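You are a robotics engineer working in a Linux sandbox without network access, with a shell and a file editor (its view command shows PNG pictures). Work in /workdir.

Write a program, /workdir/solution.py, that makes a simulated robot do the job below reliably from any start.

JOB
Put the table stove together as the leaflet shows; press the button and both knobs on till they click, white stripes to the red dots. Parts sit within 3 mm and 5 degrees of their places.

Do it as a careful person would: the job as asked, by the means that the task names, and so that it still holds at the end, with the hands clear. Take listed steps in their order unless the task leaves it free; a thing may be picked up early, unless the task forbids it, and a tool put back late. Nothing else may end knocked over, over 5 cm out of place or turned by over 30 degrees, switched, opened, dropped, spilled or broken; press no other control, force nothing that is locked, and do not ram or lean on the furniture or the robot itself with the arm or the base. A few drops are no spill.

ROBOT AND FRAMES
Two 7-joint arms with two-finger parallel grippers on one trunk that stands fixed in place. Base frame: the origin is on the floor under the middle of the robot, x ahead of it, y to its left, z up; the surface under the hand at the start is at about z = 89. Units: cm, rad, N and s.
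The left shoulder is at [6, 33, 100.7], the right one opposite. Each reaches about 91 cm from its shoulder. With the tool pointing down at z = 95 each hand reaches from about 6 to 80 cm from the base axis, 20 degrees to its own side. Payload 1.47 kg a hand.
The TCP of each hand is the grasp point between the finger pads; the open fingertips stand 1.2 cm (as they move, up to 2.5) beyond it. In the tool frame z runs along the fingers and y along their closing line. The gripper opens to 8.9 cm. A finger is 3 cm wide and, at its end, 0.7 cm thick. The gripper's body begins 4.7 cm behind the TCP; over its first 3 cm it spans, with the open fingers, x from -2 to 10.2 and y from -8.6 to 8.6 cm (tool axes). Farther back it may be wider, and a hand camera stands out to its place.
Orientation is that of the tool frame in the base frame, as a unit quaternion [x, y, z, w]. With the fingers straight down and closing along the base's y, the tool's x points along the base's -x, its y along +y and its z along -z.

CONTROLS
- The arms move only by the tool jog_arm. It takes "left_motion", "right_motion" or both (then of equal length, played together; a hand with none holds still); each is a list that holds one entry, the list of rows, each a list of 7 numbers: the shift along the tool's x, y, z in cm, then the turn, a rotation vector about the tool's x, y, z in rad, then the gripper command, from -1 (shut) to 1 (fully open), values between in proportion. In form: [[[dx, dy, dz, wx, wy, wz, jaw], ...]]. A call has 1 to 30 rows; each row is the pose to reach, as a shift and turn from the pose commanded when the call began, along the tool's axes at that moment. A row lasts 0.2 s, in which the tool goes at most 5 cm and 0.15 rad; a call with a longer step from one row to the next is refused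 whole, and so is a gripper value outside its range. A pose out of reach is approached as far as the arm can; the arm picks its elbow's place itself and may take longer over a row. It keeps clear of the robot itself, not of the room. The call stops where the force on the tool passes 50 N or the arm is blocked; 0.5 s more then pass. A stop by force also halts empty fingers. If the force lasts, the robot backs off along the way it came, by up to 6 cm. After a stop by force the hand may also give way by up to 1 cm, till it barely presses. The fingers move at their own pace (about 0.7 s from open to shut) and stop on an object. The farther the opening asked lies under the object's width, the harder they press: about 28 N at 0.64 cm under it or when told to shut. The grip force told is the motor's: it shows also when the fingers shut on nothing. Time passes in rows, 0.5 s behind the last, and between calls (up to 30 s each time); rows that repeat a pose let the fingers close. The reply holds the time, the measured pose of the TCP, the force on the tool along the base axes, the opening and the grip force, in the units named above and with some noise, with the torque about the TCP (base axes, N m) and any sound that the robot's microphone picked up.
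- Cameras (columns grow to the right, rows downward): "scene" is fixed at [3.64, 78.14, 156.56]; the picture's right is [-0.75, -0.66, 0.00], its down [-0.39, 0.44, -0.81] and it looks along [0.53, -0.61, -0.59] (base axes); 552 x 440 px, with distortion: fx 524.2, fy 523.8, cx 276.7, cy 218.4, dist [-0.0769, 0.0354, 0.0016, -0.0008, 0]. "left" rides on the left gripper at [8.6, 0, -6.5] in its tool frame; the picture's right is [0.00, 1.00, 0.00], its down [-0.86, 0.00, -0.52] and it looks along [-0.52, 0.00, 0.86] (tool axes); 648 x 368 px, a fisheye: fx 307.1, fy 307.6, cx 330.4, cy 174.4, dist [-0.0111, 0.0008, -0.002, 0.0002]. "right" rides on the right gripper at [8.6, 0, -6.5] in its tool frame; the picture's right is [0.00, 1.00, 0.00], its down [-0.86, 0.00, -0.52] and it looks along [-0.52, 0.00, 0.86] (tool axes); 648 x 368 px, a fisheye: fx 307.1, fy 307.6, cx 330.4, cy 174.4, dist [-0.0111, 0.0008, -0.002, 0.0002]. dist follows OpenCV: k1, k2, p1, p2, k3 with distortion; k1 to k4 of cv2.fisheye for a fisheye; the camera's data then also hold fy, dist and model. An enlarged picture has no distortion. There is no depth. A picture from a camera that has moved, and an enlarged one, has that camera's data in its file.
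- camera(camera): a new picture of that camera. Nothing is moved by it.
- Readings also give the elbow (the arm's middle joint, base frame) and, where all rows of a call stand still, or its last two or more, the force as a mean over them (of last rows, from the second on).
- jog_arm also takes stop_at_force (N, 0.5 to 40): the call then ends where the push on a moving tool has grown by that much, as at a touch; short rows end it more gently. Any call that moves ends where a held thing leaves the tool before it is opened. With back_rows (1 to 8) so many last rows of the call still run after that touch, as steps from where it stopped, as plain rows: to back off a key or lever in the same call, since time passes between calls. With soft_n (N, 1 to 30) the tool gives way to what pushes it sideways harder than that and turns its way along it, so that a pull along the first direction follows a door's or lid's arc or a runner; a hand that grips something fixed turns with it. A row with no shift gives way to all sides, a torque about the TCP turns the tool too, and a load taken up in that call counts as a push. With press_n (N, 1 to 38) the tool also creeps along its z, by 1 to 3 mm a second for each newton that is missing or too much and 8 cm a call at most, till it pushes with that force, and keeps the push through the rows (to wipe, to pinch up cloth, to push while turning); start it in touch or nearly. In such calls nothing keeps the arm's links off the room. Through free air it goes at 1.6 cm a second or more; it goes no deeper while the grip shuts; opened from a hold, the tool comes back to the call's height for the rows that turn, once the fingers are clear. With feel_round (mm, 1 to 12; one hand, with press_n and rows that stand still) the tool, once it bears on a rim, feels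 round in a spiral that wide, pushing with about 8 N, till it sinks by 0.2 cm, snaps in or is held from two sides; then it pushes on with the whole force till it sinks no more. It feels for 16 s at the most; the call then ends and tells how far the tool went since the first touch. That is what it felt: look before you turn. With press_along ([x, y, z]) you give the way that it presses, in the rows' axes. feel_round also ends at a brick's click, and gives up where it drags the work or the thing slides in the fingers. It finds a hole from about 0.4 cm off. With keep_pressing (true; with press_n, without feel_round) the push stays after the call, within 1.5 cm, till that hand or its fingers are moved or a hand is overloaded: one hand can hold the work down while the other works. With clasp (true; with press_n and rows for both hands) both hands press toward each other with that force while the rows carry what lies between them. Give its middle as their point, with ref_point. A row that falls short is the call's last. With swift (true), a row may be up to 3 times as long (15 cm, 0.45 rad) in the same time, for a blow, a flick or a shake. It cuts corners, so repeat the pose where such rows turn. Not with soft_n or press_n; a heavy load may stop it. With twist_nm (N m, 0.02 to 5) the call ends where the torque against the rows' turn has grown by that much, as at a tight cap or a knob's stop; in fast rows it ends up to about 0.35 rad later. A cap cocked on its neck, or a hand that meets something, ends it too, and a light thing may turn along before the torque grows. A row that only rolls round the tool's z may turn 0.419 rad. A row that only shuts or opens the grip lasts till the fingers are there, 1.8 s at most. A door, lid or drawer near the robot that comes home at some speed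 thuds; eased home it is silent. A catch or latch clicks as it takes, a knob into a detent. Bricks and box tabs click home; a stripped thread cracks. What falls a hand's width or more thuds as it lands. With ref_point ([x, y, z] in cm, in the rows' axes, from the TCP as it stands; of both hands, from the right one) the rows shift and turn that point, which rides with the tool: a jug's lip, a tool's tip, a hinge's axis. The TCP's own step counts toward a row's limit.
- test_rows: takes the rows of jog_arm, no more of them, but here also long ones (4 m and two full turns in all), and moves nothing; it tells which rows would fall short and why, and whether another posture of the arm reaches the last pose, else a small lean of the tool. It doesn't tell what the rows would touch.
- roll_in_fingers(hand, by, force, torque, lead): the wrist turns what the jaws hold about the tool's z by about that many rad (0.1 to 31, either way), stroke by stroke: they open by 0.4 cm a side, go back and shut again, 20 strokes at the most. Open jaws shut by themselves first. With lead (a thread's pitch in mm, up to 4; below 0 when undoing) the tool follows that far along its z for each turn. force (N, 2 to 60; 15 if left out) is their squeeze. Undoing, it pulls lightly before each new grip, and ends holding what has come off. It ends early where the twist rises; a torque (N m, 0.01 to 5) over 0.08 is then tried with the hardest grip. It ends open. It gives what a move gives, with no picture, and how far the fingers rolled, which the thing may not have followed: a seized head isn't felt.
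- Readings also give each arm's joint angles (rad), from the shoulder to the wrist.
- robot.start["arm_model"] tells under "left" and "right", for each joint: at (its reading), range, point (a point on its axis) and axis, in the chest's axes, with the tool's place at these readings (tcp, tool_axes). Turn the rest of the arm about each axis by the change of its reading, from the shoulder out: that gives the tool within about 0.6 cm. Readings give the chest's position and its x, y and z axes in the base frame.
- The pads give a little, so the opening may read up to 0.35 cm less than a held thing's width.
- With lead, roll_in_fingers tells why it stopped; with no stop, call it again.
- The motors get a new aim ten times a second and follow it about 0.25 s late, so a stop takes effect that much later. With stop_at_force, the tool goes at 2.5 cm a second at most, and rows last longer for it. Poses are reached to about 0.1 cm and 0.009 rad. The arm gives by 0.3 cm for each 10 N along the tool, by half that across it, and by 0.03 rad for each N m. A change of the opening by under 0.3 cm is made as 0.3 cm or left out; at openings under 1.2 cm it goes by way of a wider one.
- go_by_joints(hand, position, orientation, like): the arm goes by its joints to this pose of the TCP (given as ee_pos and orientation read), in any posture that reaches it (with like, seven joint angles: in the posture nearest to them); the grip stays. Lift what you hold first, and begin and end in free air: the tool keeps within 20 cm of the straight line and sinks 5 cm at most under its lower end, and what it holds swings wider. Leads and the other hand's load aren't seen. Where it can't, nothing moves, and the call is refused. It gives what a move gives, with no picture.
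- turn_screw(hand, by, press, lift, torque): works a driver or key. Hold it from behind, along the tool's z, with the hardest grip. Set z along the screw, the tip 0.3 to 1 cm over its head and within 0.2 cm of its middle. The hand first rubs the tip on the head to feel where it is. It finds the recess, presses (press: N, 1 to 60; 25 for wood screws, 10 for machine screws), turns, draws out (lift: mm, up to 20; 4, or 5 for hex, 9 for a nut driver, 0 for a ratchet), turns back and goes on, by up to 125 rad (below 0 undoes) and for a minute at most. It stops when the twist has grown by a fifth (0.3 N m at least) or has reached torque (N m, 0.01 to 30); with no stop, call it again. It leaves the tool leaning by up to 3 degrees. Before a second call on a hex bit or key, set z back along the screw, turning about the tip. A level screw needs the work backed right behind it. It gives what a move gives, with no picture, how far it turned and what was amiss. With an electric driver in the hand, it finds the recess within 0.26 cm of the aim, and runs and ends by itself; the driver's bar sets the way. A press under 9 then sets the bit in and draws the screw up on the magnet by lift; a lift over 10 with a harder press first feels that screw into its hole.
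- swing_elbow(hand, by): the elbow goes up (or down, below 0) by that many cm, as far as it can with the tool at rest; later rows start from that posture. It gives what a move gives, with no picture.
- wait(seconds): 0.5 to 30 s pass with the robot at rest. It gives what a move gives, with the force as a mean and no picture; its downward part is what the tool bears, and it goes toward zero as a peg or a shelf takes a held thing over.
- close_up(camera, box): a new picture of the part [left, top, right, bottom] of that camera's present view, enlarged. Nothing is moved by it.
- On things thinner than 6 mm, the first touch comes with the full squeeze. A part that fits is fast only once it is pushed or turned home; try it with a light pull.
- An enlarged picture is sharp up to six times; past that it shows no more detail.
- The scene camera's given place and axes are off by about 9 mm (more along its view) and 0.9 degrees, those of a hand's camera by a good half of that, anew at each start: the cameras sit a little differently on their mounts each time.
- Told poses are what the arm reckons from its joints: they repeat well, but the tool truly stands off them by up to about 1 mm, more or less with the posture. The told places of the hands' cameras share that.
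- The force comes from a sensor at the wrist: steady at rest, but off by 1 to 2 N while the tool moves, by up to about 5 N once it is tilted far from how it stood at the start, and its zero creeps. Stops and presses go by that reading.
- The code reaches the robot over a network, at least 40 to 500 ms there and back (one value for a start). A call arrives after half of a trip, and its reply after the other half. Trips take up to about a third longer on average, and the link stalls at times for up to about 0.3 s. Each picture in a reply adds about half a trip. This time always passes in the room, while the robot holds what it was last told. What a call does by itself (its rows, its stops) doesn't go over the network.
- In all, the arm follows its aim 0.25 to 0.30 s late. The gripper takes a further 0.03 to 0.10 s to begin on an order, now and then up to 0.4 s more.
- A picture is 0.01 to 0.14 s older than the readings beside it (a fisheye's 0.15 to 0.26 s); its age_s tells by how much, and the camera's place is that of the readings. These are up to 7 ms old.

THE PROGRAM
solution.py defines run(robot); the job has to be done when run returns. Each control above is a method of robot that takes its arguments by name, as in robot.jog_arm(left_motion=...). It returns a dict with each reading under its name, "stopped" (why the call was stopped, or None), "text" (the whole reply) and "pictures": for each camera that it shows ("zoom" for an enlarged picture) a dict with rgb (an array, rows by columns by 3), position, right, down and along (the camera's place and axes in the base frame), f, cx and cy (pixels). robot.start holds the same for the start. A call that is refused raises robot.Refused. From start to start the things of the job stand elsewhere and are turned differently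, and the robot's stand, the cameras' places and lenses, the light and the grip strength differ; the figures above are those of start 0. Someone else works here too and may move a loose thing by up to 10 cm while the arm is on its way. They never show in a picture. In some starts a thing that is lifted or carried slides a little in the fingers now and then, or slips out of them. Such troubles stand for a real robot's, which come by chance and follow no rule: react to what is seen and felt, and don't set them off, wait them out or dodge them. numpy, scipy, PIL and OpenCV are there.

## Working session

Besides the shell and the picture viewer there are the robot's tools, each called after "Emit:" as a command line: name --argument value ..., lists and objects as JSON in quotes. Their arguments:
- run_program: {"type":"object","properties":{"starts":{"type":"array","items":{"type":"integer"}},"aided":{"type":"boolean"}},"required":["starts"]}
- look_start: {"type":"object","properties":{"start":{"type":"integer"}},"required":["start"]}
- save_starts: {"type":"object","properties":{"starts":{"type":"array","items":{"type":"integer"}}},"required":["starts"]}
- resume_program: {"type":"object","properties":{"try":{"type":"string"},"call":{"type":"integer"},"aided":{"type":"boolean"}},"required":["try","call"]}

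Start 0 reads:
t: 0.0
left_ee_pos: [31.05, 23.84, 126.07]
left_orientation: [0.0, 1.0, 0.0, 0.0]
left_contact_force: [0.0, 0.0, 0.0]
left_ft_torque: [0.0, 0.0, 0.0]
left_gripper_width: 8.88
left_grasp_force: 0.0
left_joint angles: [1.031, -0.531, -0.356, 1.595, -0.199, 2.042, -2.512]
left_elbow: [2.09, 43.0, 128.51]
right_ee_pos: [38.35, -7.97, 119.64]
right_orientation: [0.0, 1.0, 0.0, 0.0]
right_contact_force: [0.0, 0.0, 0.0]
right_ft_torque: [0.0, 0.0, 0.0]
right_gripper_width: 8.88
right_grasp_force: 0.1
right_joint angles: [0.59, -0.143, 0.059, 1.531, 0.009, 1.754, -2.491]
right_elbow: [6.7, -32.19, 130.39]
chest position: [-0.01, 0.01, 100.72]
chest axes: [[1.0, 0.0004, 0.0], [-0.0004, 1.0, 0.0], [0.0, 0.0, 1.0]]
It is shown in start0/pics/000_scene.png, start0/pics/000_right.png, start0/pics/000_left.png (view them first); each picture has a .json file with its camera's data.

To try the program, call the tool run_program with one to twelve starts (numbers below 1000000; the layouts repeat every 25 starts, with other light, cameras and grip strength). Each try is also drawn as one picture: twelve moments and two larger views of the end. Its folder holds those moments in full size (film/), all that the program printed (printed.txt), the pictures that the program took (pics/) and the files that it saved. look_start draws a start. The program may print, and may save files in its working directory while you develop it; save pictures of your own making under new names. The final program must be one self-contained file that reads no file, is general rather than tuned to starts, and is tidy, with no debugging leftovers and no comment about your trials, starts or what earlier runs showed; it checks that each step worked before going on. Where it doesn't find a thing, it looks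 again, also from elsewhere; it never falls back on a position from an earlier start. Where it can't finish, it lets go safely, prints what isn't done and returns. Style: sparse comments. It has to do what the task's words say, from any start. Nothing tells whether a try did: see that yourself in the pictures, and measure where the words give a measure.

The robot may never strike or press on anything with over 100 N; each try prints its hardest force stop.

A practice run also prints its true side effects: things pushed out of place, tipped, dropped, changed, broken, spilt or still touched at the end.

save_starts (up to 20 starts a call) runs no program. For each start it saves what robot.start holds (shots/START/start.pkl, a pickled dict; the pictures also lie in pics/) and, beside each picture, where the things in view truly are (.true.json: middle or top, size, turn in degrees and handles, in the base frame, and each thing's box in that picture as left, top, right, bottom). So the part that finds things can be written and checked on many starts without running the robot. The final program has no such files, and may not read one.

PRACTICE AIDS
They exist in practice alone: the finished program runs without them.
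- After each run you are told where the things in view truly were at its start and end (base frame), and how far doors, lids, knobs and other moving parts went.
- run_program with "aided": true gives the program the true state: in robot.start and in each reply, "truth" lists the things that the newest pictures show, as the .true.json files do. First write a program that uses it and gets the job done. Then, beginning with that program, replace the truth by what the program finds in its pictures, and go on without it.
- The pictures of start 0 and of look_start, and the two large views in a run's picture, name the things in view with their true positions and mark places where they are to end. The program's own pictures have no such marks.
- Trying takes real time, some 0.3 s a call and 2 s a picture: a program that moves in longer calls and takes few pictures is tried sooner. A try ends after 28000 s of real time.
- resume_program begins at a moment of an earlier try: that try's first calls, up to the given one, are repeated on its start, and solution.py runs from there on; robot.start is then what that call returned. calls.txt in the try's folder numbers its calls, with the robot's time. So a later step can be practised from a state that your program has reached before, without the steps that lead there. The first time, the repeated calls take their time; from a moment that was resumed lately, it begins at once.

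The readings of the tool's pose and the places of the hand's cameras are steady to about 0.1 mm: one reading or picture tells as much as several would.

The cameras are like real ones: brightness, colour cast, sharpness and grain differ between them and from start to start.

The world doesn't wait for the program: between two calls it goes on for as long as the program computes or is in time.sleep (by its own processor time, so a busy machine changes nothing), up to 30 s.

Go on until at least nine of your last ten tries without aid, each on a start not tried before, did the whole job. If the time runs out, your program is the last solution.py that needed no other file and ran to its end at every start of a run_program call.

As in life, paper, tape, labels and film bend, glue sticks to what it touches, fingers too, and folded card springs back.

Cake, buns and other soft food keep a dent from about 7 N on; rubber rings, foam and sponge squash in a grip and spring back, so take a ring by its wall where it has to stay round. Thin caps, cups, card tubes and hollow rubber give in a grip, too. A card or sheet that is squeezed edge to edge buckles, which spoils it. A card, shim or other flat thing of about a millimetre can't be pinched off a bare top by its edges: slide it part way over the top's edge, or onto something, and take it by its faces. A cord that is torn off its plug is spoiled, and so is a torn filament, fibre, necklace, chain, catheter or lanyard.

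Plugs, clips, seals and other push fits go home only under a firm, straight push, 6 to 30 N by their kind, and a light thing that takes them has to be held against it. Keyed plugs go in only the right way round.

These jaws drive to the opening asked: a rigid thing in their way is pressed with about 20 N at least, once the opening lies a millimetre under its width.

```bash
cd /workdir; ls -laR . | head -50; cat start0/pics/*.json; nproc; free -g; python3 -c "import cv2, scipy, numpy; print(cv2.__version__, scipy.__version__, numpy.__version__)"; pip list 2>/dev/null
```

```text
.:
total 16
drwxr-xr-x  4 agent agent 4096 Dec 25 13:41 .
drwxr-xr-x 22 root  root  4096 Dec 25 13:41 ..
drwxr-xr-x  2 agent agent 4096 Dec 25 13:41 pics
drwxr-xr-x  3 agent agent 4096 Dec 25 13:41 start0

./pics:
total 8
drwxr-xr-x 2 agent agent 4096 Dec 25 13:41 .
drwxr-xr-x 4 agent agent 4096 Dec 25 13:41 ..

./start0:
total 12
drwxr-xr-x 3 agent agent 4096 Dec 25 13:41 .
drwxr-xr-x 4 agent agent 4096 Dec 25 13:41 ..
drwxr-xr-x 2 agent agent 4096 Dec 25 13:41 pics

./start0/pics:
total 1140
drwxr-xr-x 2 agent agent   4096 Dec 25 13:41 .
drwxr-xr-x 3 agent agent   4096 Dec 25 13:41 ..
-rw-r--r-- 1 agent agent    271 Jan  1  1970 000_left.json
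-rw-r--r-- 1 agent agent 374665 Jan  1  1970 000_left.png
-rw-r--r-- 1 agent agent    270 Jan  1  1970 000_right.json
-rw-r--r-- 1 agent agent 380457 Jan  1  1970 000_right.png
-rw-r--r-- 1 agent agent    275 Jan  1  1970 000_scene.json
-rw-r--r-- 1 agent agent 386992 Jan  1  1970 000_scene.png
{"position": [22.35, 23.85, 132.58], "right": [0.0005, 1.0, -0.0001], "down": [0.8555, -0.0004, 0.5178], "along": [0.5178, -0.0004, -0.8555], "f": 307.1, "cx": 330.4, "cy": 174.4, "fy": 307.6, "dist": [-0.0111, 0.0008, -0.002, 0.0002], "model": "fisheye", "age_s": 0.167}{"position": [29.68, -8.0, 125.95], "right": [0.0004, 1.0, -0.0002], "down": [0.8551, -0.0002, 0.5186], "along": [0.5186, -0.0004, -0.8551], "f": 307.1, "cx": 330.4, "cy": 174.4, "fy": 307.6, "dist": [-0.0111, 0.0008, -0.002, 0.0002], "model": "fisheye", "age_s": 0.176}{"position": [3.64, 78.14, 156.56], "right": [-0.7515, -0.6597, 0.0], "down": [-0.3864, 0.4402, -0.8105], "along": [0.5347, -0.6091, -0.5857], "f": 524.2, "cx": 276.7, "cy": 218.4, "fy": 523.8, "dist": [-0.0769, 0.0354, 0.0016, -0.0008, 0], "model": "radial", "age_s": 0.043}2
               total        used        free      shared  buff/cache   available
Mem:               3           0           3           0           0           3
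Swap:              0           0           0
4.12.0 1.16.1 2.3.5
```

View /workdir/start0/pics/000_scene.png

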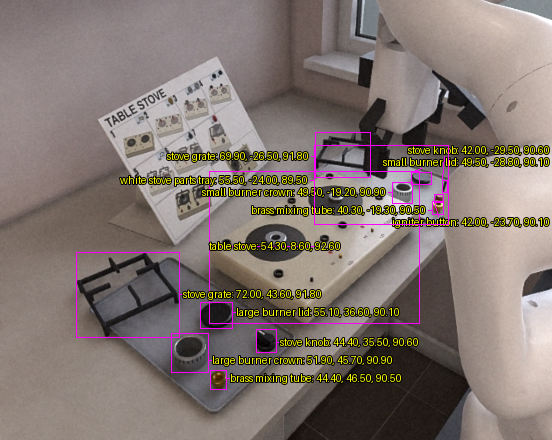

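View /workdir/start0/pics/000_right.png

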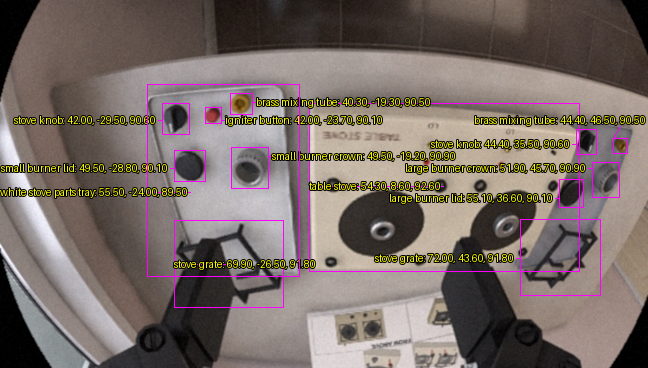

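View /workdir/start0/pics/000_left.png

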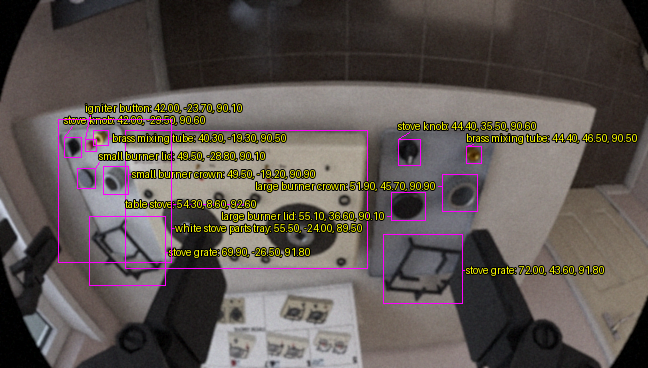

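Emit:
save_starts --starts '[0,1,2,3,4,5,6,7,8,9,10,11]'

```text
shots/0: start.pkl, pics/000_scene.true.json, pics/000_right.true.json, pics/000_left.true.json
shots/1: start.pkl, pics/000_scene.true.json, pics/000_right.true.json, pics/000_left.true.json
shots/2: start.pkl, pics/000_scene.true.json, pics/000_right.true.json, pics/000_left.true.json
shots/3: start.pkl, pics/000_scene.true.json, pics/000_right.true.json, pics/000_left.true.json
shots/4: start.pkl, pics/000_scene.true.json, pics/000_right.true.json, pics/000_left.true.json
shots/5: start.pkl, pics/000_scene.true.json, pics/000_right.true.json, pics/000_left.true.json
shots/6: start.pkl, pics/000_scene.true.json, pics/000_right.true.json, pics/000_left.true.json
shots/7: start.pkl, pics/000_scene.true.json, pics/000_right.true.json, pics/000_left.true.json
shots/8: start.pkl, pics/000_scene.true.json, pics/000_right.true.json, pics/000_left.true.json
shots/9: start.pkl, pics/000_scene.true.json, pics/000_right.true.json, pics/000_left.true.json
shots/10: start.pkl, pics/000_scene.true.json, pics/000_right.true.json, pics/000_left.true.json
shots/11: start.pkl, pics/000_scene.true.json, pics/000_right.true.json, pics/000_left.true.json
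```

```bash
cd /workdir; ls -R shots | head -40; cat shots/0/pics/*scene*.true.json; python3 -c "
import pickle
d=pickle.load(open('shots/0/start.pkl','rb'))
for k,v in d.items():
    if k=='pictures':
        for c,p in v.items(): print(c,{a:(b if a!='rgb' else b.shape) for a,b in p.items()})
    else: print(k,repr(v))
"
```

```text
shots:
0
1
10
11
2
3
4
5
6
7
8
9

shots/0:
pics
start.pkl

shots/0/pics:
000_left.json
000_left.png
000_left.true.json
000_right.json
000_right.png
000_right.true.json
000_scene.json
000_scene.png
000_scene.true.json

shots/1:
pics
start.pkl

shots/1/pics:
000_left.json
000_left.png
000_left.true.json
000_right.json
000_right.png
000_right.true.json
{"time_s": 0.0, "things": [{"name": "table stove", "centre": [54.3, 8.6, 92.6], "size": [39.0, 26.8, 7.2], "yaw": -91.0, "tilt": 0, "foot_top_z": [89.0, 96.2], "box": [209, 171, 419, 323]}, {"name": "brass mixing tube", "centre": [44.4, 46.5, 90.5], "size": [2.2, 2.2, 2.2], "yaw": -90.0, "tilt": 0, "foot_top_z": [89.4, 91.6], "box": [210, 370, 226, 389]}, {"name": "large burner crown", "centre": [51.9, 45.7, 90.9], "size": [5.4, 5.4, 3.0], "yaw": -90.0, "tilt": 0, "foot_top_z": [89.4, 92.4], "box": [171, 333, 208, 372]}, {"name": "large burner lid", "centre": [55.1, 36.6, 90.1], "size": [5.8, 5.8, 1.5], "yaw": 111.0, "tilt": 0, "foot_top_z": [89.4, 90.9], "box": [200, 302, 232, 328]}, {"name": "stove grate", "centre": [72.0, 43.6, 91.8], "size": [14.4, 14.4, 5.2], "yaw": 166.0, "tilt": 1, "foot_top_z": [89.0, 94.6], "box": [76, 252, 179, 337]}, {"name": "brass mixing tube", "centre": [40.3, -19.3, 90.5], "size": [2.2, 2.2, 2.2], "yaw": -174.0, "tilt": 0, "foot_top_z": [89.4, 91.6], "box": [432, 201, 443, 214]}, {"name": "small burner crown", "centre": [49.5, -19.2, 90.9], "size": [4.3, 4.3, 3.0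], "yaw": -90.0, "tilt": 0, "foot_top_z": [89.4, 92.4], "box": [392, 182, 412, 203]}, {"name": "small burner lid", "centre": [49.5, -28.8, 90.1], "size": [4.7, 4.7, 1.5], "yaw": -90.0, "tilt": 0, "foot_top_z": [89.4, 90.9], "box": [411, 172, 431, 184]}, {"name": "stove grate", "centre": [69.9, -26.5, 91.8], "size": [14.4, 14.4, 5.2], "yaw": -159.0, "tilt": 1, "foot_top_z": [89.0, 94.6], "box": [315, 132, 370, 177]}, {"name": "stove knob", "centre": [44.4, 35.5, 90.6], "size": [3.4, 3.4, 2.4], "yaw": -90.0, "tilt": 0, "foot_top_z": [89.4, 91.8], "box": [256, 329, 276, 352]}, {"name": "stove knob", "centre": [42.0, -29.5, 90.6], "size": [3.4, 3.4, 2.4], "yaw": -90.0, "tilt": 0, "foot_top_z": [89.4, 91.8], "box": [442, 180, 447, 192]}, {"name": "igniter button", "centre": [42.0, -23.7, 90.1], "size": [1.8, 1.8, 1.5], "yaw": -90.0, "tilt": 0, "foot_top_z": [89.4, 90.9], "box": [434, 194, 443, 202]}, {"name": "white stove parts tray", "centre": [55.5, -24.0, 89.5], "size": [20.0, 34.0, 1.1], "yaw": -90.0, "tilt": 0, "foot_top_z": [89.0, 90.1], "box": [314, 145, 448, 224]}]}stopped None
text 't: 0.0\nleft_ee_pos: [31.05, 23.84, 126.07]\nleft_orientation: [0.0, 1.0, 0.0, 0.0]\nleft_contact_force: [0.0, 0.0, 0.0]\nleft_ft_torque: [0.0, 0.0, 0.0]\nleft_gripper_width: 8.88\nleft_grasp_force: 0.0\nleft_joint angles: [1.031, -0.531, -0.356, 1.595, -0.199, 2.042, -2.512]\nleft_elbow: [2.09, 43.0, 128.51]\nright_ee_pos: [38.35, -7.97, 119.64]\nright_orientation: [0.0, 1.0, 0.0, 0.0]\nright_contact_force: [0.0, 0.0, 0.0]\nright_ft_torque: [0.0, 0.0, 0.0]\nright_gripper_width: 8.88\nright_grasp_force: 0.1\nright_joint angles: [0.59, -0.143, 0.059, 1.531, 0.009, 1.754, -2.491]\nright_elbow: [6.7, -32.19, 130.39]\nchest position: [-0.01, 0.01, 100.72]\nchest axes: [[1.0, 0.0004, 0.0], [-0.0004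, 1.0, 0.0], [0.0, 0.0, 1.0]]'
t 0.0
left_ee_pos [31.05, 23.84, 126.07]
left_orientation [0.0, 1.0, 0.0, 0.0]
left_contact_force [0.0, 0.0, 0.0]
left_ft_torque [0.0, 0.0, 0.0]
left_gripper_width 8.88
left_grasp_force 0.0
left_joint angles [1.031, -0.531, -0.356, 1.595, -0.199, 2.042, -2.512]
left_elbow [2.09, 43.0, 128.51]
right_ee_pos [38.35, -7.97, 119.64]
right_orientation [0.0, 1.0, 0.0, 0.0]
right_contact_force [0.0, 0.0, 0.0]
right_ft_torque [0.0, 0.0, 0.0]
right_gripper_width 8.88
right_grasp_force 0.1
right_joint angles [0.59, -0.143, 0.059, 1.531, 0.009, 1.754, -2.491]
right_elbow [6.7, -32.19, 130.39]
chest position [-0.01, 0.01, 100.72]
chest axes [[1.0, 0.0004, 0.0], [-0.0004, 1.0, 0.0], [0.0, 0.0, 1.0]]
scene {'position': array([  3.64,  78.14, 156.56]), 'right': array([-0.7515, -0.6597,  0.    ]), 'down': array([-0.3864,  0.4402, -0.8105]), 'along': array([ 0.5347, -0.6091, -0.5857]), 'f': 524.2, 'cx': 276.7, 'cy': 218.4, 'fy': 523.8, 'dist': array([-0.0769,  0.0354,  0.0016, -0.0008,  0.    ]), 'model': 'radial', 'age_s': 0.043, 'rgb': (440, 552, 3)}
right {'position': array([ 29.68,  -8.  , 125.95]), 'right': array([ 4.e-04,  1.e+00, -2.e-04]), 'down': array([ 8.551e-01, -2.000e-04,  5.186e-01]), 'along': array([ 5.186e-01, -4.000e-04, -8.551e-01]), 'f': 307.1, 'cx': 330.4, 'cy': 174.4, 'fy': 307.6, 'dist': array([-0.0111,  0.0008, -0.002 ,  0.0002]), 'model': 'fisheye', 'age_s': 0.176, 'rgb': (368, 648, 3)}
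left {'position': array([ 22.35,  23.85, 132.58]), 'right': array([ 5.e-04,  1.e+00, -1.e-04]), 'down': array([ 8.555e-01, -4.000e-04,  5.178e-01]), 'along': array([ 5.178e-01, -4.000e-04, -8.555e-01]), 'f': 307.1, 'cx': 330.4, 'cy': 174.4, 'fy': 307.6, 'dist': array([-0.0111,  0.0008, -0.002 ,  0.0002]), 'model': 'fisheye', 'age_s': 0.167, 'rgb': (368, 648, 3)}
arm_model {'left': {'at': [1.03219, -0.5311, -0.35587, 1.59558, -0.19949, 2.04134, -2.51118], 'range': [[-3.05433, 3.05433], [-2.02458, 2.05949], [-3.05433, 3.05433], [-0.05236, 3.15905], [-3.05433, 3.05433], [-1.65806, 3.10669], [-3.05433, 3.05433]], 'point': [[6.0, 33.0, 0.0], [6.0, 33.0, 0.0], [-1.61, 45.74, 25.26], [2.13, 43.04, 27.76], [24.91, 28.3, 50.05], [24.91, 28.3, 50.05], [31.05, 23.82, 40.35]], 'axis': [[0.0, 0.0, -1.0], [0.8584, 0.513, 0.0], [0.2598, -0.4348, -0.8622], [0.6505, 0.7387, -0.1765], [-0.7199, 0.5257, -0.4532], [0.5897, 0.8076, 0.0001], [0.0001, -0.0002, 1.0]], 'slides': [False, False, False, False, False, False, False], 'tcp': [31.05, 23.83, 25.37], 'tool_axes': [[-1.0, 0.0003, 0.0001], [0.0003, 1.0, 0.0002], [-0.0001, 0.0002, -1.0]]}, 'right': {'at': [0.5901, -0.14347, 0.05952, 1.5303, 0.00838, 1.75388, -2.49128], 'range': [[-3.05433, 3.05433], [-2.02458, 2.05949], [-3.05433, 3.05433], [-0.05236, 3.15905], [-3.05433, 3.05433], [-1.65806, 3.10669], [-3.05433, 3.05433]], 'point': [[6.0, -33.0, 0.0], [6.0, -33.0, 0.0], [2.52, -35.33, 29.0], [6.66, -32.19, 29.75], [32.29, -12.6, 43.62], [32.29, -12.6, 43.62], [38.34, -7.99, 33.93]], 'axis': [[0.0, 0.0, 1.0], [-0.5564, 0.8309, 0.0], [-0.1188, -0.0795, 0.9897], [-0.6043, 0.7967, -0.0085], [0.7824, 0.5954, 0.1827], [-0.6055, 0.7958, -0.0002], [0.0007, 0.0002, -1.0]], 'slides': [False, False, False, False, False, False, False], 'tcp': [38.35,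 -7.99, 18.95], 'tool_axes': [[-1.0, -0.0001, -0.0007], [-0.0001, 1.0, 0.0002], [0.0007, 0.0002, -1.0]]}}
```

```bash
cd /workdir; mkdir -p tmp; cat > tmp/montage.py <<'E'
import sys, cv2, numpy as np
def montage(files, cols, out, scale=1.0, labels=True):
    ims=[cv2.imread(f) if isinstance(f,str) else f for f in files]
    ims=[cv2.resize(i,None,fx=scale,fy=scale,interpolation=cv2.INTER_AREA if scale<1 else cv2.INTER_CUBIC) for i in ims]
    h=max(i.shape[0] for i in ims); w=max(i.shape[1] for i in ims)
    rows=(len(ims)+cols-1)//cols
    M=np.zeros((rows*h,cols*w,3),np.uint8)
    for k,i in enumerate(ims):
        r,c=divmod(k,cols)
        M[r*h:r*h+i.shape[0],c*w:c*w+i.shape[1]]=i
        if labels and isinstance(files[k],str):
            cv2.putText(M,files[k][-28:],(c*w+3,r*h+12),cv2.FONT_HERSHEY_SIMPLEX,0.4,(0,255,255),1)
    cv2.imwrite(out,M)
if __name__=='__main__':
    montage(sys.argv[4:],int(sys.argv[2]),sys.argv[1],float(sys.argv[3]))
E
python3 tmp/montage.py tmp/m.png 3 1 shots/{0,1,2,3,4,5,6,7,8}/pics/000_scene.png
python3 tmp/montage.py tmp/m2.png 3 1 shots/{0,1,2,3,4,5,6,7,8,9,10,11}/pics/000_right.png
python3 - <<'E'
import json
for s in range(12):
    T={}
    for c in ['scene','left','right']:
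        for t in json.load(open(f'shots/{s}/pics/000_{c}.true.json'))['things']:
            T[(t['name'],tuple(t['centre']))]=t
    print('---',s)
    for k in sorted(T):
        t=T[k]; print('  ',t['name'],t['centre'],t['size'],t['yaw'],t['tilt'],t['foot_top_z'],{a:b for a,b in t.items() if a not in('name','centre','size','yaw','tilt','foot_top_z','box')} or '')
    if s==4: break
E
```

```text
--- 0
   brass mixing tube [40.3, -19.3, 90.5] [2.2, 2.2, 2.2] -174.0 0 [89.4, 91.6] 
   brass mixing tube [44.4, 46.5, 90.5] [2.2, 2.2, 2.2] -90.0 0 [89.4, 91.6] 
   igniter button [42.0, -23.7, 90.1] [1.8, 1.8, 1.5] -90.0 0 [89.4, 90.9] 
   large burner crown [51.9, 45.7, 90.9] [5.4, 5.4, 3.0] -90.0 0 [89.4, 92.4] 
   large burner lid [55.1, 36.6, 90.1] [5.8, 5.8, 1.5] 111.0 0 [89.4, 90.9] 
   small burner crown [49.5, -19.2, 90.9] [4.3, 4.3, 3.0] -90.0 0 [89.4, 92.4] 
   small burner lid [49.5, -28.8, 90.1] [4.7, 4.7, 1.5] -90.0 0 [89.4, 90.9] 
   stove grate [69.9, -26.5, 91.8] [14.4, 14.4, 5.2] -159.0 1 [89.0, 94.6] 
   stove grate [72.0, 43.6, 91.8] [14.4, 14.4, 5.2] 166.0 1 [89.0, 94.6] 
   stove knob [42.0, -29.5, 90.6] [3.4, 3.4, 2.4] -90.0 0 [89.4, 91.8] 
   stove knob [44.4, 35.5, 90.6] [3.4, 3.4, 2.4] -90.0 0 [89.4, 91.8] 
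   table stove [54.3, 8.6, 92.6] [39.0, 26.8, 7.2] -91.0 0 [89.0, 96.2] 
   white stove parts tray [55.5, -24.0, 89.5] [20.0, 34.0, 1.1] -90.0 0 [89.0, 90.1] 
--- 1
   brass mixing tube [52.1, 49.2, 90.5] [2.2, 2.2, 2.2] -95.0 0 [89.4, 91.6] 
   brass mixing tube [52.8, -19.2, 90.5] [2.2, 2.2, 2.2] 106.0 0 [89.4, 91.6] 
   igniter button [50.9, -26.2, 90.1] [1.8, 1.8, 1.5] -84.0 0 [89.4, 90.9] 
   large burner crown [59.5, 47.9, 90.9] [5.4, 5.4, 3.0] -95.0 0 [89.4, 92.4] 
   large burner lid [58.8, 38.4, 90.1] [5.8, 5.8, 1.5] -95.0 0 [89.4, 90.9] 
   small burner crown [57.9, -20.9, 90.9] [4.3, 4.3, 3.0] -84.0 0 [89.4, 92.4] 
   small burner lid [58.9, -30.4, 90.1] [4.7, 4.7, 1.5] -84.0 0 [89.4, 90.9] 
   stove grate [75.8, 45.1, 91.8] [14.4, 14.4, 5.2] -23.0 2 [89.0, 94.6] 
   stove grate [82.0, -26.3, 91.8] [14.4, 14.4, 5.2] 74.0 2 [89.0, 94.6] 
   stove knob [51.2, 38.3, 90.6] [3.4, 3.4, 2.4] -95.0 0 [89.4, 91.8] 
   stove knob [51.5, -31.9, 90.6] [3.4, 3.4, 2.4] -84.0 0 [89.4, 91.8] 
   table stove [63.9, 9.1, 92.6] [39.0, 26.8, 7.2] -86.0 0 [89.0, 96.2] 
   white stove parts tray [64.4, -25.0, 89.5] [20.0, 34.0, 1.1] -84.0 0 [89.0, 90.1] 
--- 2
   brass mixing tube [40.8, 49.6, 90.5] [2.2, 2.2, 2.2] -92.0 0 [89.4, 91.6] 
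   brass mixing tube [43.1, -18.9, 90.5] [2.2, 2.2, 2.2] -88.0 0 [89.4, 91.6] 
   igniter button [43.3, -24.1, 90.1] [1.8, 1.8, 1.5] -88.0 0 [89.4, 90.9] 
   large burner crown [48.3, 48.6, 90.9] [5.4, 5.4, 3.0] -92.0 0 [89.4, 92.4] 
   large burner lid [49.4, 40.3, 90.1] [5.8, 5.8, 1.5] 70.0 0 [89.4, 90.9] 
   small burner crown [49.2, -18.7, 90.9] [4.3, 4.3, 3.0] -17.0 0 [89.4, 92.4] 
   small burner lid [50.9, -28.9, 90.1] [4.7, 4.7, 1.5] -88.0 0 [89.4, 90.9] 
   stove grate [68.3, 40.1, 91.8] [14.4, 14.4, 5.2] -96.0 2 [89.0, 94.6] 
   stove grate [69.5, -24.6, 91.8] [14.4, 14.4, 5.2] 136.0 2 [89.0, 94.6] 
   stove knob [40.4, 38.6, 90.6] [3.4, 3.4, 2.4] -92.0 0 [89.4, 91.8] 
   stove knob [43.5, -29.9, 90.6] [3.4, 3.4, 2.4] -88.0 0 [89.4, 91.8] 
   table stove [58.0, 9.5, 92.6] [39.0, 26.8, 7.2] -94.0 0 [89.0, 96.2] 
   white stove parts tray [56.8, -23.9, 89.5] [20.0, 34.0, 1.1] -88.0 0 [89.0, 90.1] 
--- 3
   brass mixing tube [46.5, 33.1, 90.5] [2.2, 2.2, 2.2] -87.0 0 [89.4, 91.6] 
   brass mixing tube [49.9, -34.3, 90.5] [2.2, 2.2, 2.2] -70.0 0 [89.4, 91.6] 
   grey stove parts tray [60.3, 28.4, 89.5] [20.0, 34.0, 1.1] -87.0 0 [89.0, 90.1] 
   igniter button [48.8, -42.1, 90.1] [1.8, 1.8, 1.5] -85.0 0 [89.4, 90.9] 
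   large burner crown [54.1, 32.9, 90.9] [5.4, 5.4, 3.0] -87.0 0 [89.4, 92.4] 
   large burner lid [55.9, 23.3, 90.1] [5.8, 5.8, 1.5] 133.0 0 [89.4, 90.9] 
   small burner crown [58.5, -37.1, 90.9] [4.3, 4.3, 3.0] -85.0 0 [89.4, 92.4] 
   small burner lid [56.7, -46.5, 90.1] [4.7, 4.7, 1.5] -85.0 0 [89.4, 90.9] 
   stove grate [70.2, -40.4, 92.0] [14.4, 14.4, 5.2] -85.0 0 [89.4, 94.6] 
   stove grate [71.7, 26.3, 91.8] [14.4, 14.4, 5.2] 74.0 2 [89.0, 94.6] 
   stove knob [47.2, 22.1, 90.6] [3.4, 3.4, 2.4] -87.0 0 [89.4, 91.8] 
   stove knob [49.3, -47.9, 90.6] [3.4, 3.4, 2.4] -85.0 0 [89.4, 91.8] 
   table stove [60.7, -6.5, 92.6] [39.0, 26.8, 7.2] -90.0 0 [89.0, 96.2] 
--- 4
   brass mixing tube [52.9, -18.8, 90.5] [2.2, 2.2, 2.2] -91.0 0 [89.4, 91.6] 
   brass mixing tube [54.7, 49.2, 90.5] [2.2, 2.2, 2.2] -91.0 0 [89.4, 91.6] 
   igniter button [52.9, -24.0, 90.1] [1.8, 1.8, 1.5] -91.0 0 [89.4, 90.9] 
   large burner crown [62.2, 48.3, 90.9] [5.4, 5.4, 3.0] -91.0 0 [89.4, 92.4] 
   large burner lid [61.9, 38.7, 90.1] [5.8, 5.8, 1.5] -91.0 0 [89.4, 90.9] 
   small burner crown [58.4, -17.9, 90.9] [4.3, 4.3, 3.0] 1.0 0 [89.4, 92.4] 
   small burner lid [60.3, -29.1, 90.1] [4.7, 4.7, 1.5] -91.0 0 [89.4, 90.9] 
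   stove grate [78.6, 43.0, 92.0] [14.4, 14.4, 5.2] -21.0 0 [89.4, 94.6] 
   stove grate [82.5, -25.7, 91.8] [14.4, 14.4, 5.2] -45.0 2 [89.0, 94.6] 
   stove knob [52.8, -29.8, 90.6] [3.4, 3.4, 2.4] -91.0 0 [89.4, 91.8] 
   stove knob [54.4, 38.2, 90.6] [3.4, 3.4, 2.4] -91.0 0 [89.4, 91.8] 
   table stove [61.7, 9.6, 92.6] [39.0, 26.8, 7.2] -95.0 0 [89.0, 96.2] 
```

View /workdir/tmp/m.png

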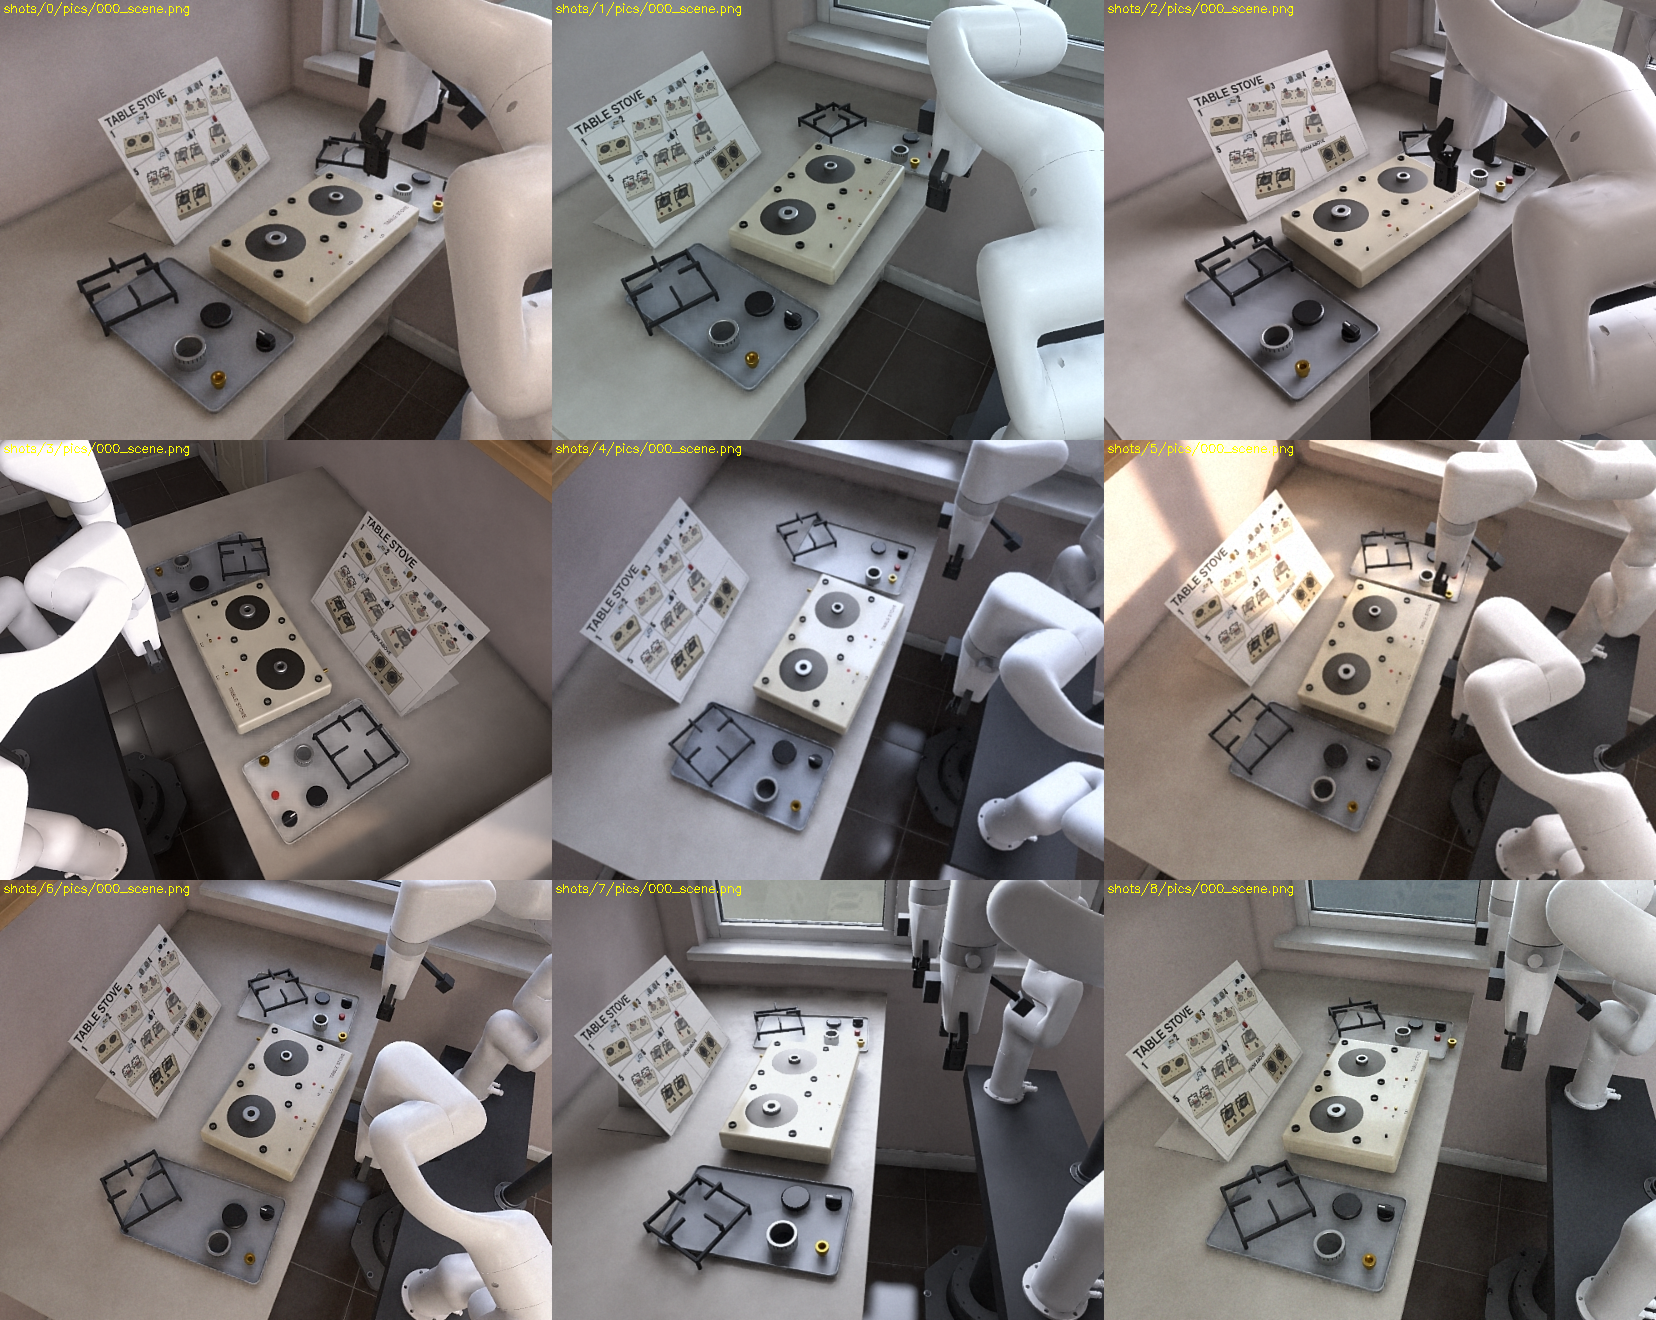

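View /workdir/tmp/m2.png

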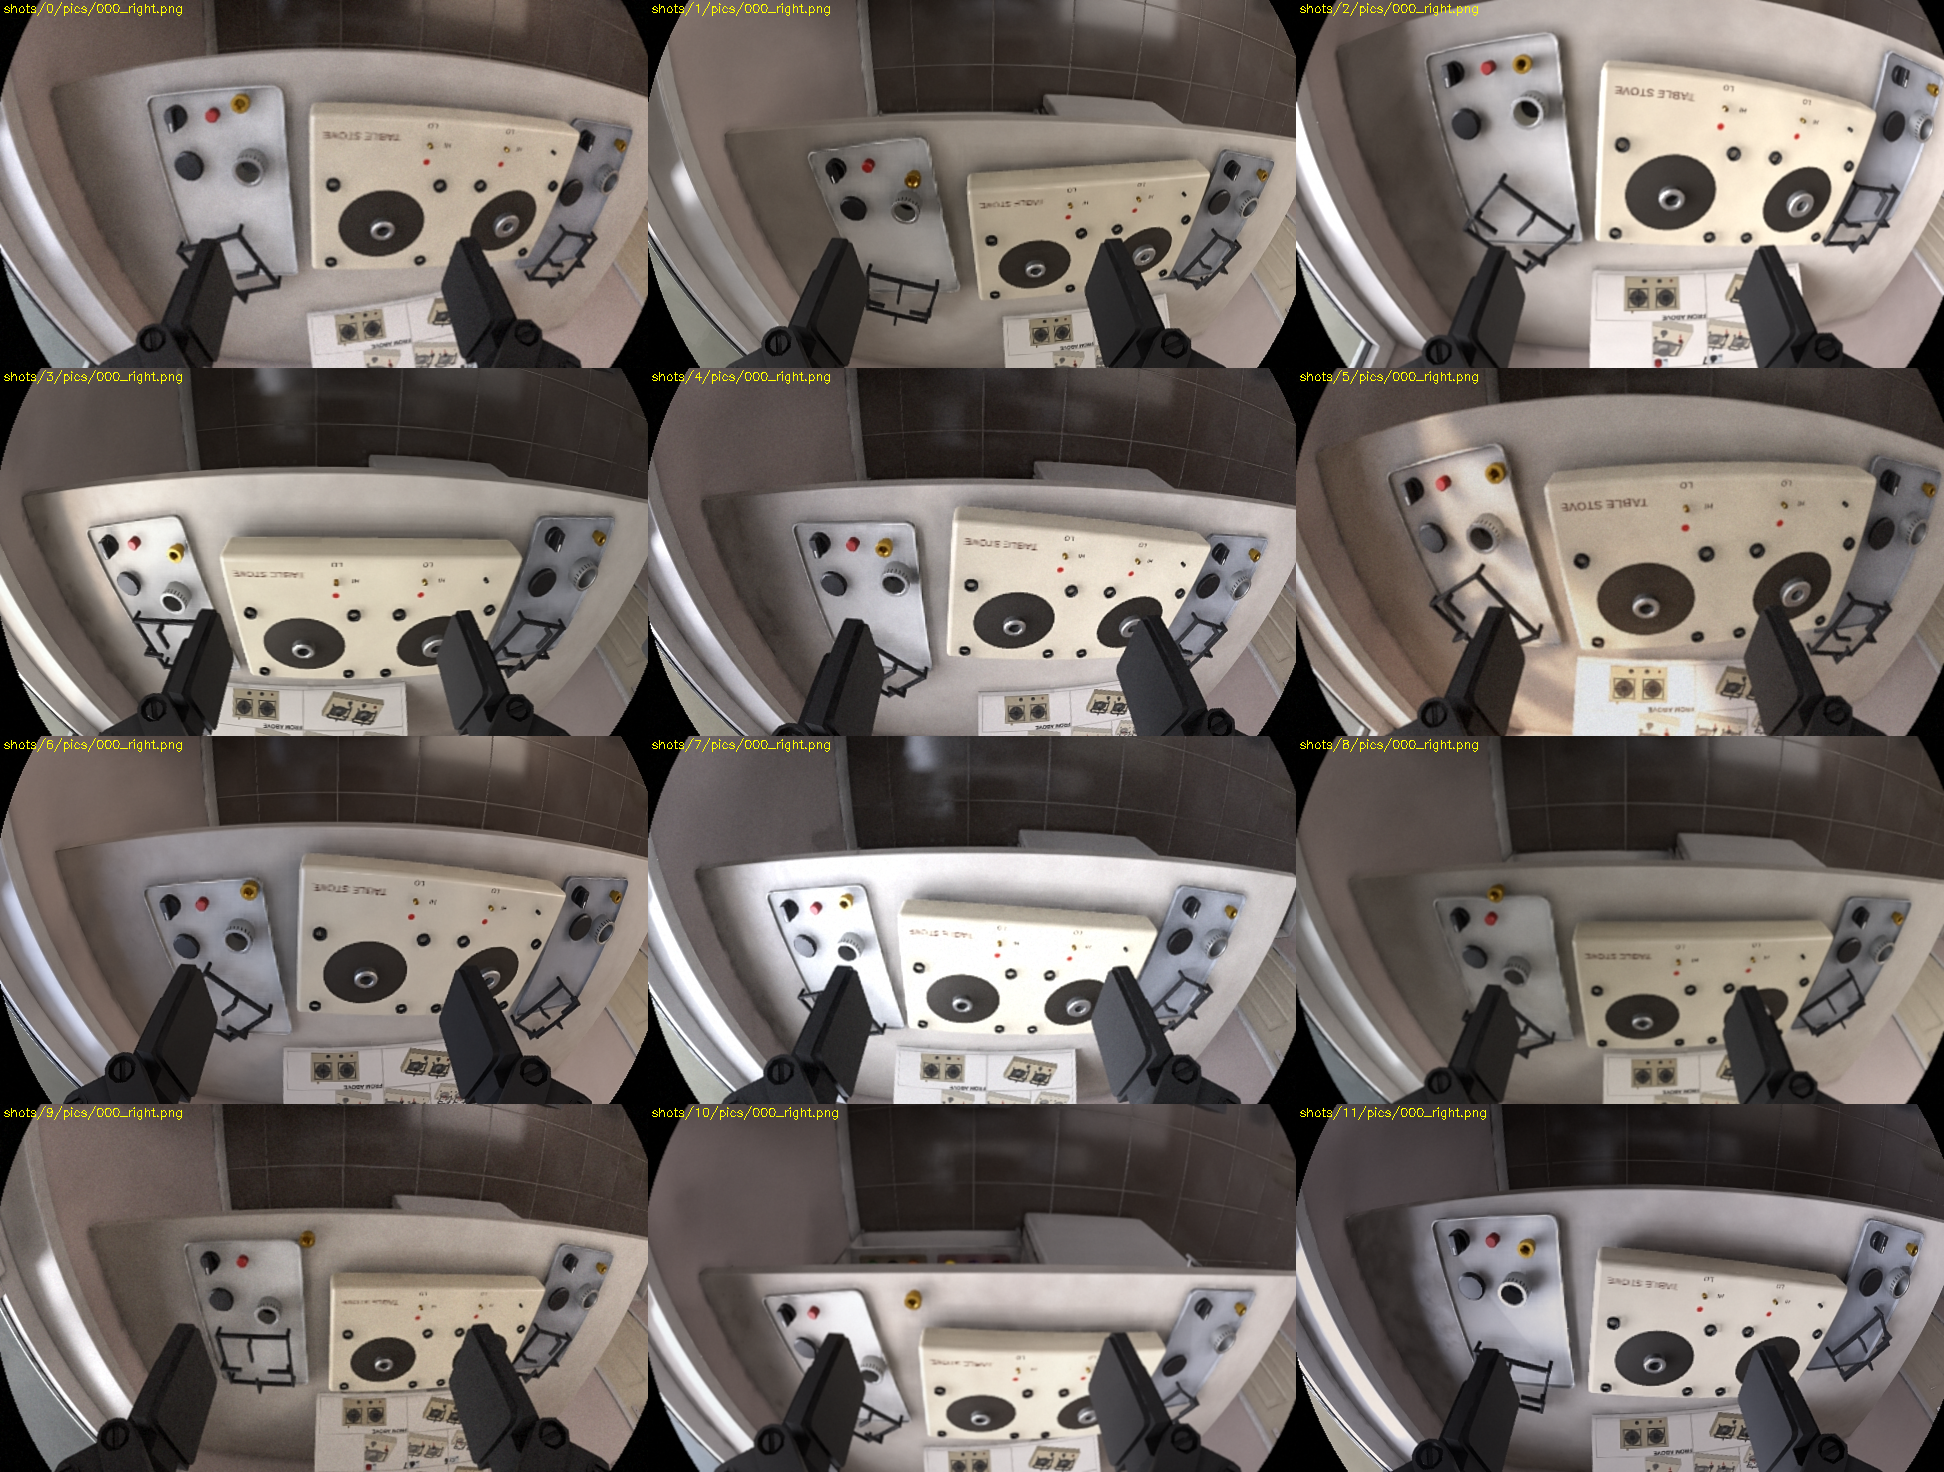

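```bash
cd /workdir; cat > solution.py <<'E'
import numpy as np, cv2, pickle
def run(robot):
    def z(cam, box, name):
        r = robot.close_up(camera=cam, box=box)
        p = r['pictures']['zoom']
        print(name, r['text'][:300], {k:(v if k!='rgb' else v.shape) for k,v in p.items()})
        cv2.imwrite(name+'.png', p['rgb'][:,:,::-1])
    z('scene',[90,50,280,250],'leaf')
    z('scene',[95,90,190,170],'leaf1')
    z('scene',[160,55,255,135],'leaf2')
    z('scene',[125,150,220,230],'leaf3')
    z('scene',[180,110,275,190],'leaf4')
    z('scene',[200,170,420,330],'stove')
    z('scene',[160,290,290,400],'parts')
    z('scene',[70,240,190,345],'grate')
    z('right',[150,80,290,200],'rparts')
    z('right',[390,110,570,200],'rstove')
E
```

```text
(no output)
```

Emit:
run_program --starts '[0]' --aided true

```text
start 0: the program ran to its end; ended at 2 s after 10 calls; force stops 0; side effects: none; picture: runs/002_start0/film.png
truly, at the start (base frame, cm): table stove middle [54.3, 8.6, 92.6], turned -91.0 degrees; brass mixing tube middle [44.4, 46.5, 90.5], turned -90.0 degrees; large burner crown middle [51.9, 45.7, 90.9], turned -90.0 degrees; large burner lid middle [55.1, 36.6, 90.1], turned 111.0 degrees; stove grate middle [72.0, 43.6, 91.8], turned 166.0 degrees; brass mixing tube middle [40.3, -19.3, 90.5], turned -174.0 degrees; small burner crown middle [49.5, -19.2, 90.9], turned -90.0 degrees; small burner lid middle [49.5, -28.8, 90.1], turned -90.0 degrees; stove grate middle [69.9, -26.5, 91.8], turned -159.0 degrees; stove knob middle [44.4, 35.5, 90.6], turned -90.0 degrees; stove knob middle [42.0, -29.5, 90.6], turned -90.0 degrees; igniter button middle [42.0, -23.7, 90.1], turned -90.0 degrees; white stove parts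 tray middle [55.5, -24.0, 89.5], turned -90.0 degrees
truly, at the end (base frame, cm): table stove middle [54.3, 8.6, 92.6], turned -91.0 degrees; brass mixing tube middle [44.4, 46.5, 90.5], turned -90.0 degrees; large burner crown middle [51.9, 45.7, 90.9], turned -90.0 degrees; large burner lid middle [55.1, 36.6, 90.1], turned 111.0 degrees; stove grate middle [72.0, 43.6, 91.8], turned 166.0 degrees; brass mixing tube middle [40.3, -19.3, 90.5], turned -174.0 degrees; small burner crown middle [49.5, -19.2, 90.9], turned -90.0 degrees; small burner lid middle [49.5, -28.8, 90.1], turned -90.0 degrees; stove grate middle [69.9, -26.5, 91.8], turned -159.0 degrees; stove knob middle [44.4, 35.5, 90.6], turned -90.0 degrees; stove knob middle [42.0, -29.5, 90.6], turned -90.0 degrees; igniter button middle [42.0, -23.7, 90.1], turned -90.0 degrees; white stove parts tray middle [55.5, -24.0, 89.5], turned -90.0 degrees
 times; it has an f, cx and cy of its own {'position': array([  3.64,  78.14, 156.56]), 'right': array([-0.7515, -0.6597,  0.    ]), 'down': array([-0.3864,  0.4402, -0.8105]), 'along': array([ 0.5347, -0.6091, -0.5857]), 'f': 2836.2, 'cx': 653.9, 'cy': 895.6, 'age_s': 0.021, 'rgb': (443, 552, 3)}
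leaf3 5.49 times; it has an f, cx and cy of its own {'position': array([  3.64,  78.14, 156.56]), 'right': array([-0.7515, -0.6597,  0.    ]), 'down': array([-0.3864,  0.4402, -0.8105]), 'along': array([ 0.5347, -0.6091, -0.5857]), 'f': 2877.3, 'cx': 850.8, 'cy': 379.0, 'age_s': 0.025, 'rgb': (443, 552, 3)}
leaf4 5.48 times; it has an f, cx and cy of its own {'position': array([  3.64,  78.14, 156.56]), 'right': array([-0.7515, -0.6597,  0.    ]), 'down': array([-0.3864,  0.4402, -0.8105]), 'along': array([ 0.5347, -0.6091, -0.5857]), 'f': 2874.3, 'cx': 547.1, 'cy': 598.7, 'age_s': 0.052, 'rgb': (443, 552, 3)}
stove 2.49 times; it has an f, cx and cy of its own {'position': array([  3.64,  78.14, 156.56]), 'right': array([-0.7515, -0.6597,  0.    ]), 'down': array([-0.3864,  0.4402, -0.8105]), 'along': array([ 0.5347, -0.6091, -0.5857]), 'f': 1305.9, 'cx': 191.7, 'cy': 142.0, 'age_s': 0.046, 'rgb': (443, 552, 3)}
parts 3.96 times; it has an f, cx and cy of its own {'position': array([  3.64,  78.14, 156.56]), 'right': array([-0.7515, -0.6597,  0.    ]), 'down': array([-0.3864,  0.4402, -0.8105]), 'along': array([ 0.5347, -0.6091, -0.5857]), 'f': 2076.7, 'cx': 482.7, 'cy': -284.3, 'age_s': 0.04, 'rgb': (443, 552, 3)}
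grate 4.15 times; it has an f, cx and cy of its own {'position': array([  3.64,  78.14, 156.56]), 'right': array([-0.7515, -0.6597,  0.    ]), 'down': array([-0.3864,  0.4402, -0.8105]), 'along': array([ 0.5347, -0.6091, -0.5857]), 'f': 2177.8, 'cx': 891.4, 'cy': -90.0, 'age_s': 0.044, 'rgb': (443, 552, 3)}
rparts 3.74 times; it has an f, cx and cy of its own {'position': array([ 29.68,  -8.01, 125.95]), 'right': array([ 8.e-04,  1.e+00, -2.e-04]), 'down': array([ 8.551e-01, -6.000e-04,  5.186e-01]), 'along': array([ 5.186e-01, -6.000e-04, -8.551e-01]), 'f': 1149.3, 'cx': 800.3, 'cy': 478.1, 'age_s': 0.204, 'rgb': (648, 648, 3)}
rstove 2.56 times; it has an f, cx and cy of its own {'position': array([ 29.68,  -8.01, 125.95]), 'right': array([ 8.e-04,  1.e+00, -2.e-04]), 'down': array([ 8.551e-01, -5.000e-04,  5.186e-01]), 'along': array([ 5.186e-01, -5.000e-04, -8.551e-01]), 'f': 784.8, 'cx': -154.8, 'cy': 389.4, 'age_s': 0.182, 'rgb': (648, 648, 3)}
```

```bash
cd /workdir; ls -R runs/002_start0 | head -60; cd runs/002_start0; python3 ../../tmp/montage.py ../../tmp/m.png 2 1.6 leaf{1,2,3,4}.png;  python3 ../../tmp/montage.py ../../tmp/m2.png 3 1 stove.png parts.png grate.png rparts.png rstove.png leaf.png
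```

```text
runs/002_start0:
calls.txt
film
film.png
grate.png
leaf.png
leaf1.png
leaf2.png
leaf3.png
leaf4.png
parts.png
pics
printed.txt
rparts.png
rstove.png
solution.py
stove.png

runs/002_start0/film:
00_0s.png
01_0s.png
02_0s.png
03_0s.png
04_0s.png
05_0s.png
06_2s.png
07_2s.png
08_2s.png
09_2s.png
10_2s.png
11_2s.png

runs/002_start0/pics:
000_left.json
000_left.png
000_right.json
000_right.png
000_scene.json
000_scene.png
001_zoom.json
001_zoom.png
002_zoom.json
002_zoom.png
003_zoom.json
003_zoom.png
004_zoom.json
004_zoom.png
005_zoom.json
005_zoom.png
006_zoom.json
006_zoom.png
007_zoom.json
007_zoom.png
008_zoom.json
008_zoom.png
009_zoom.json
009_zoom.png
010_zoom.json
010_zoom.png
```

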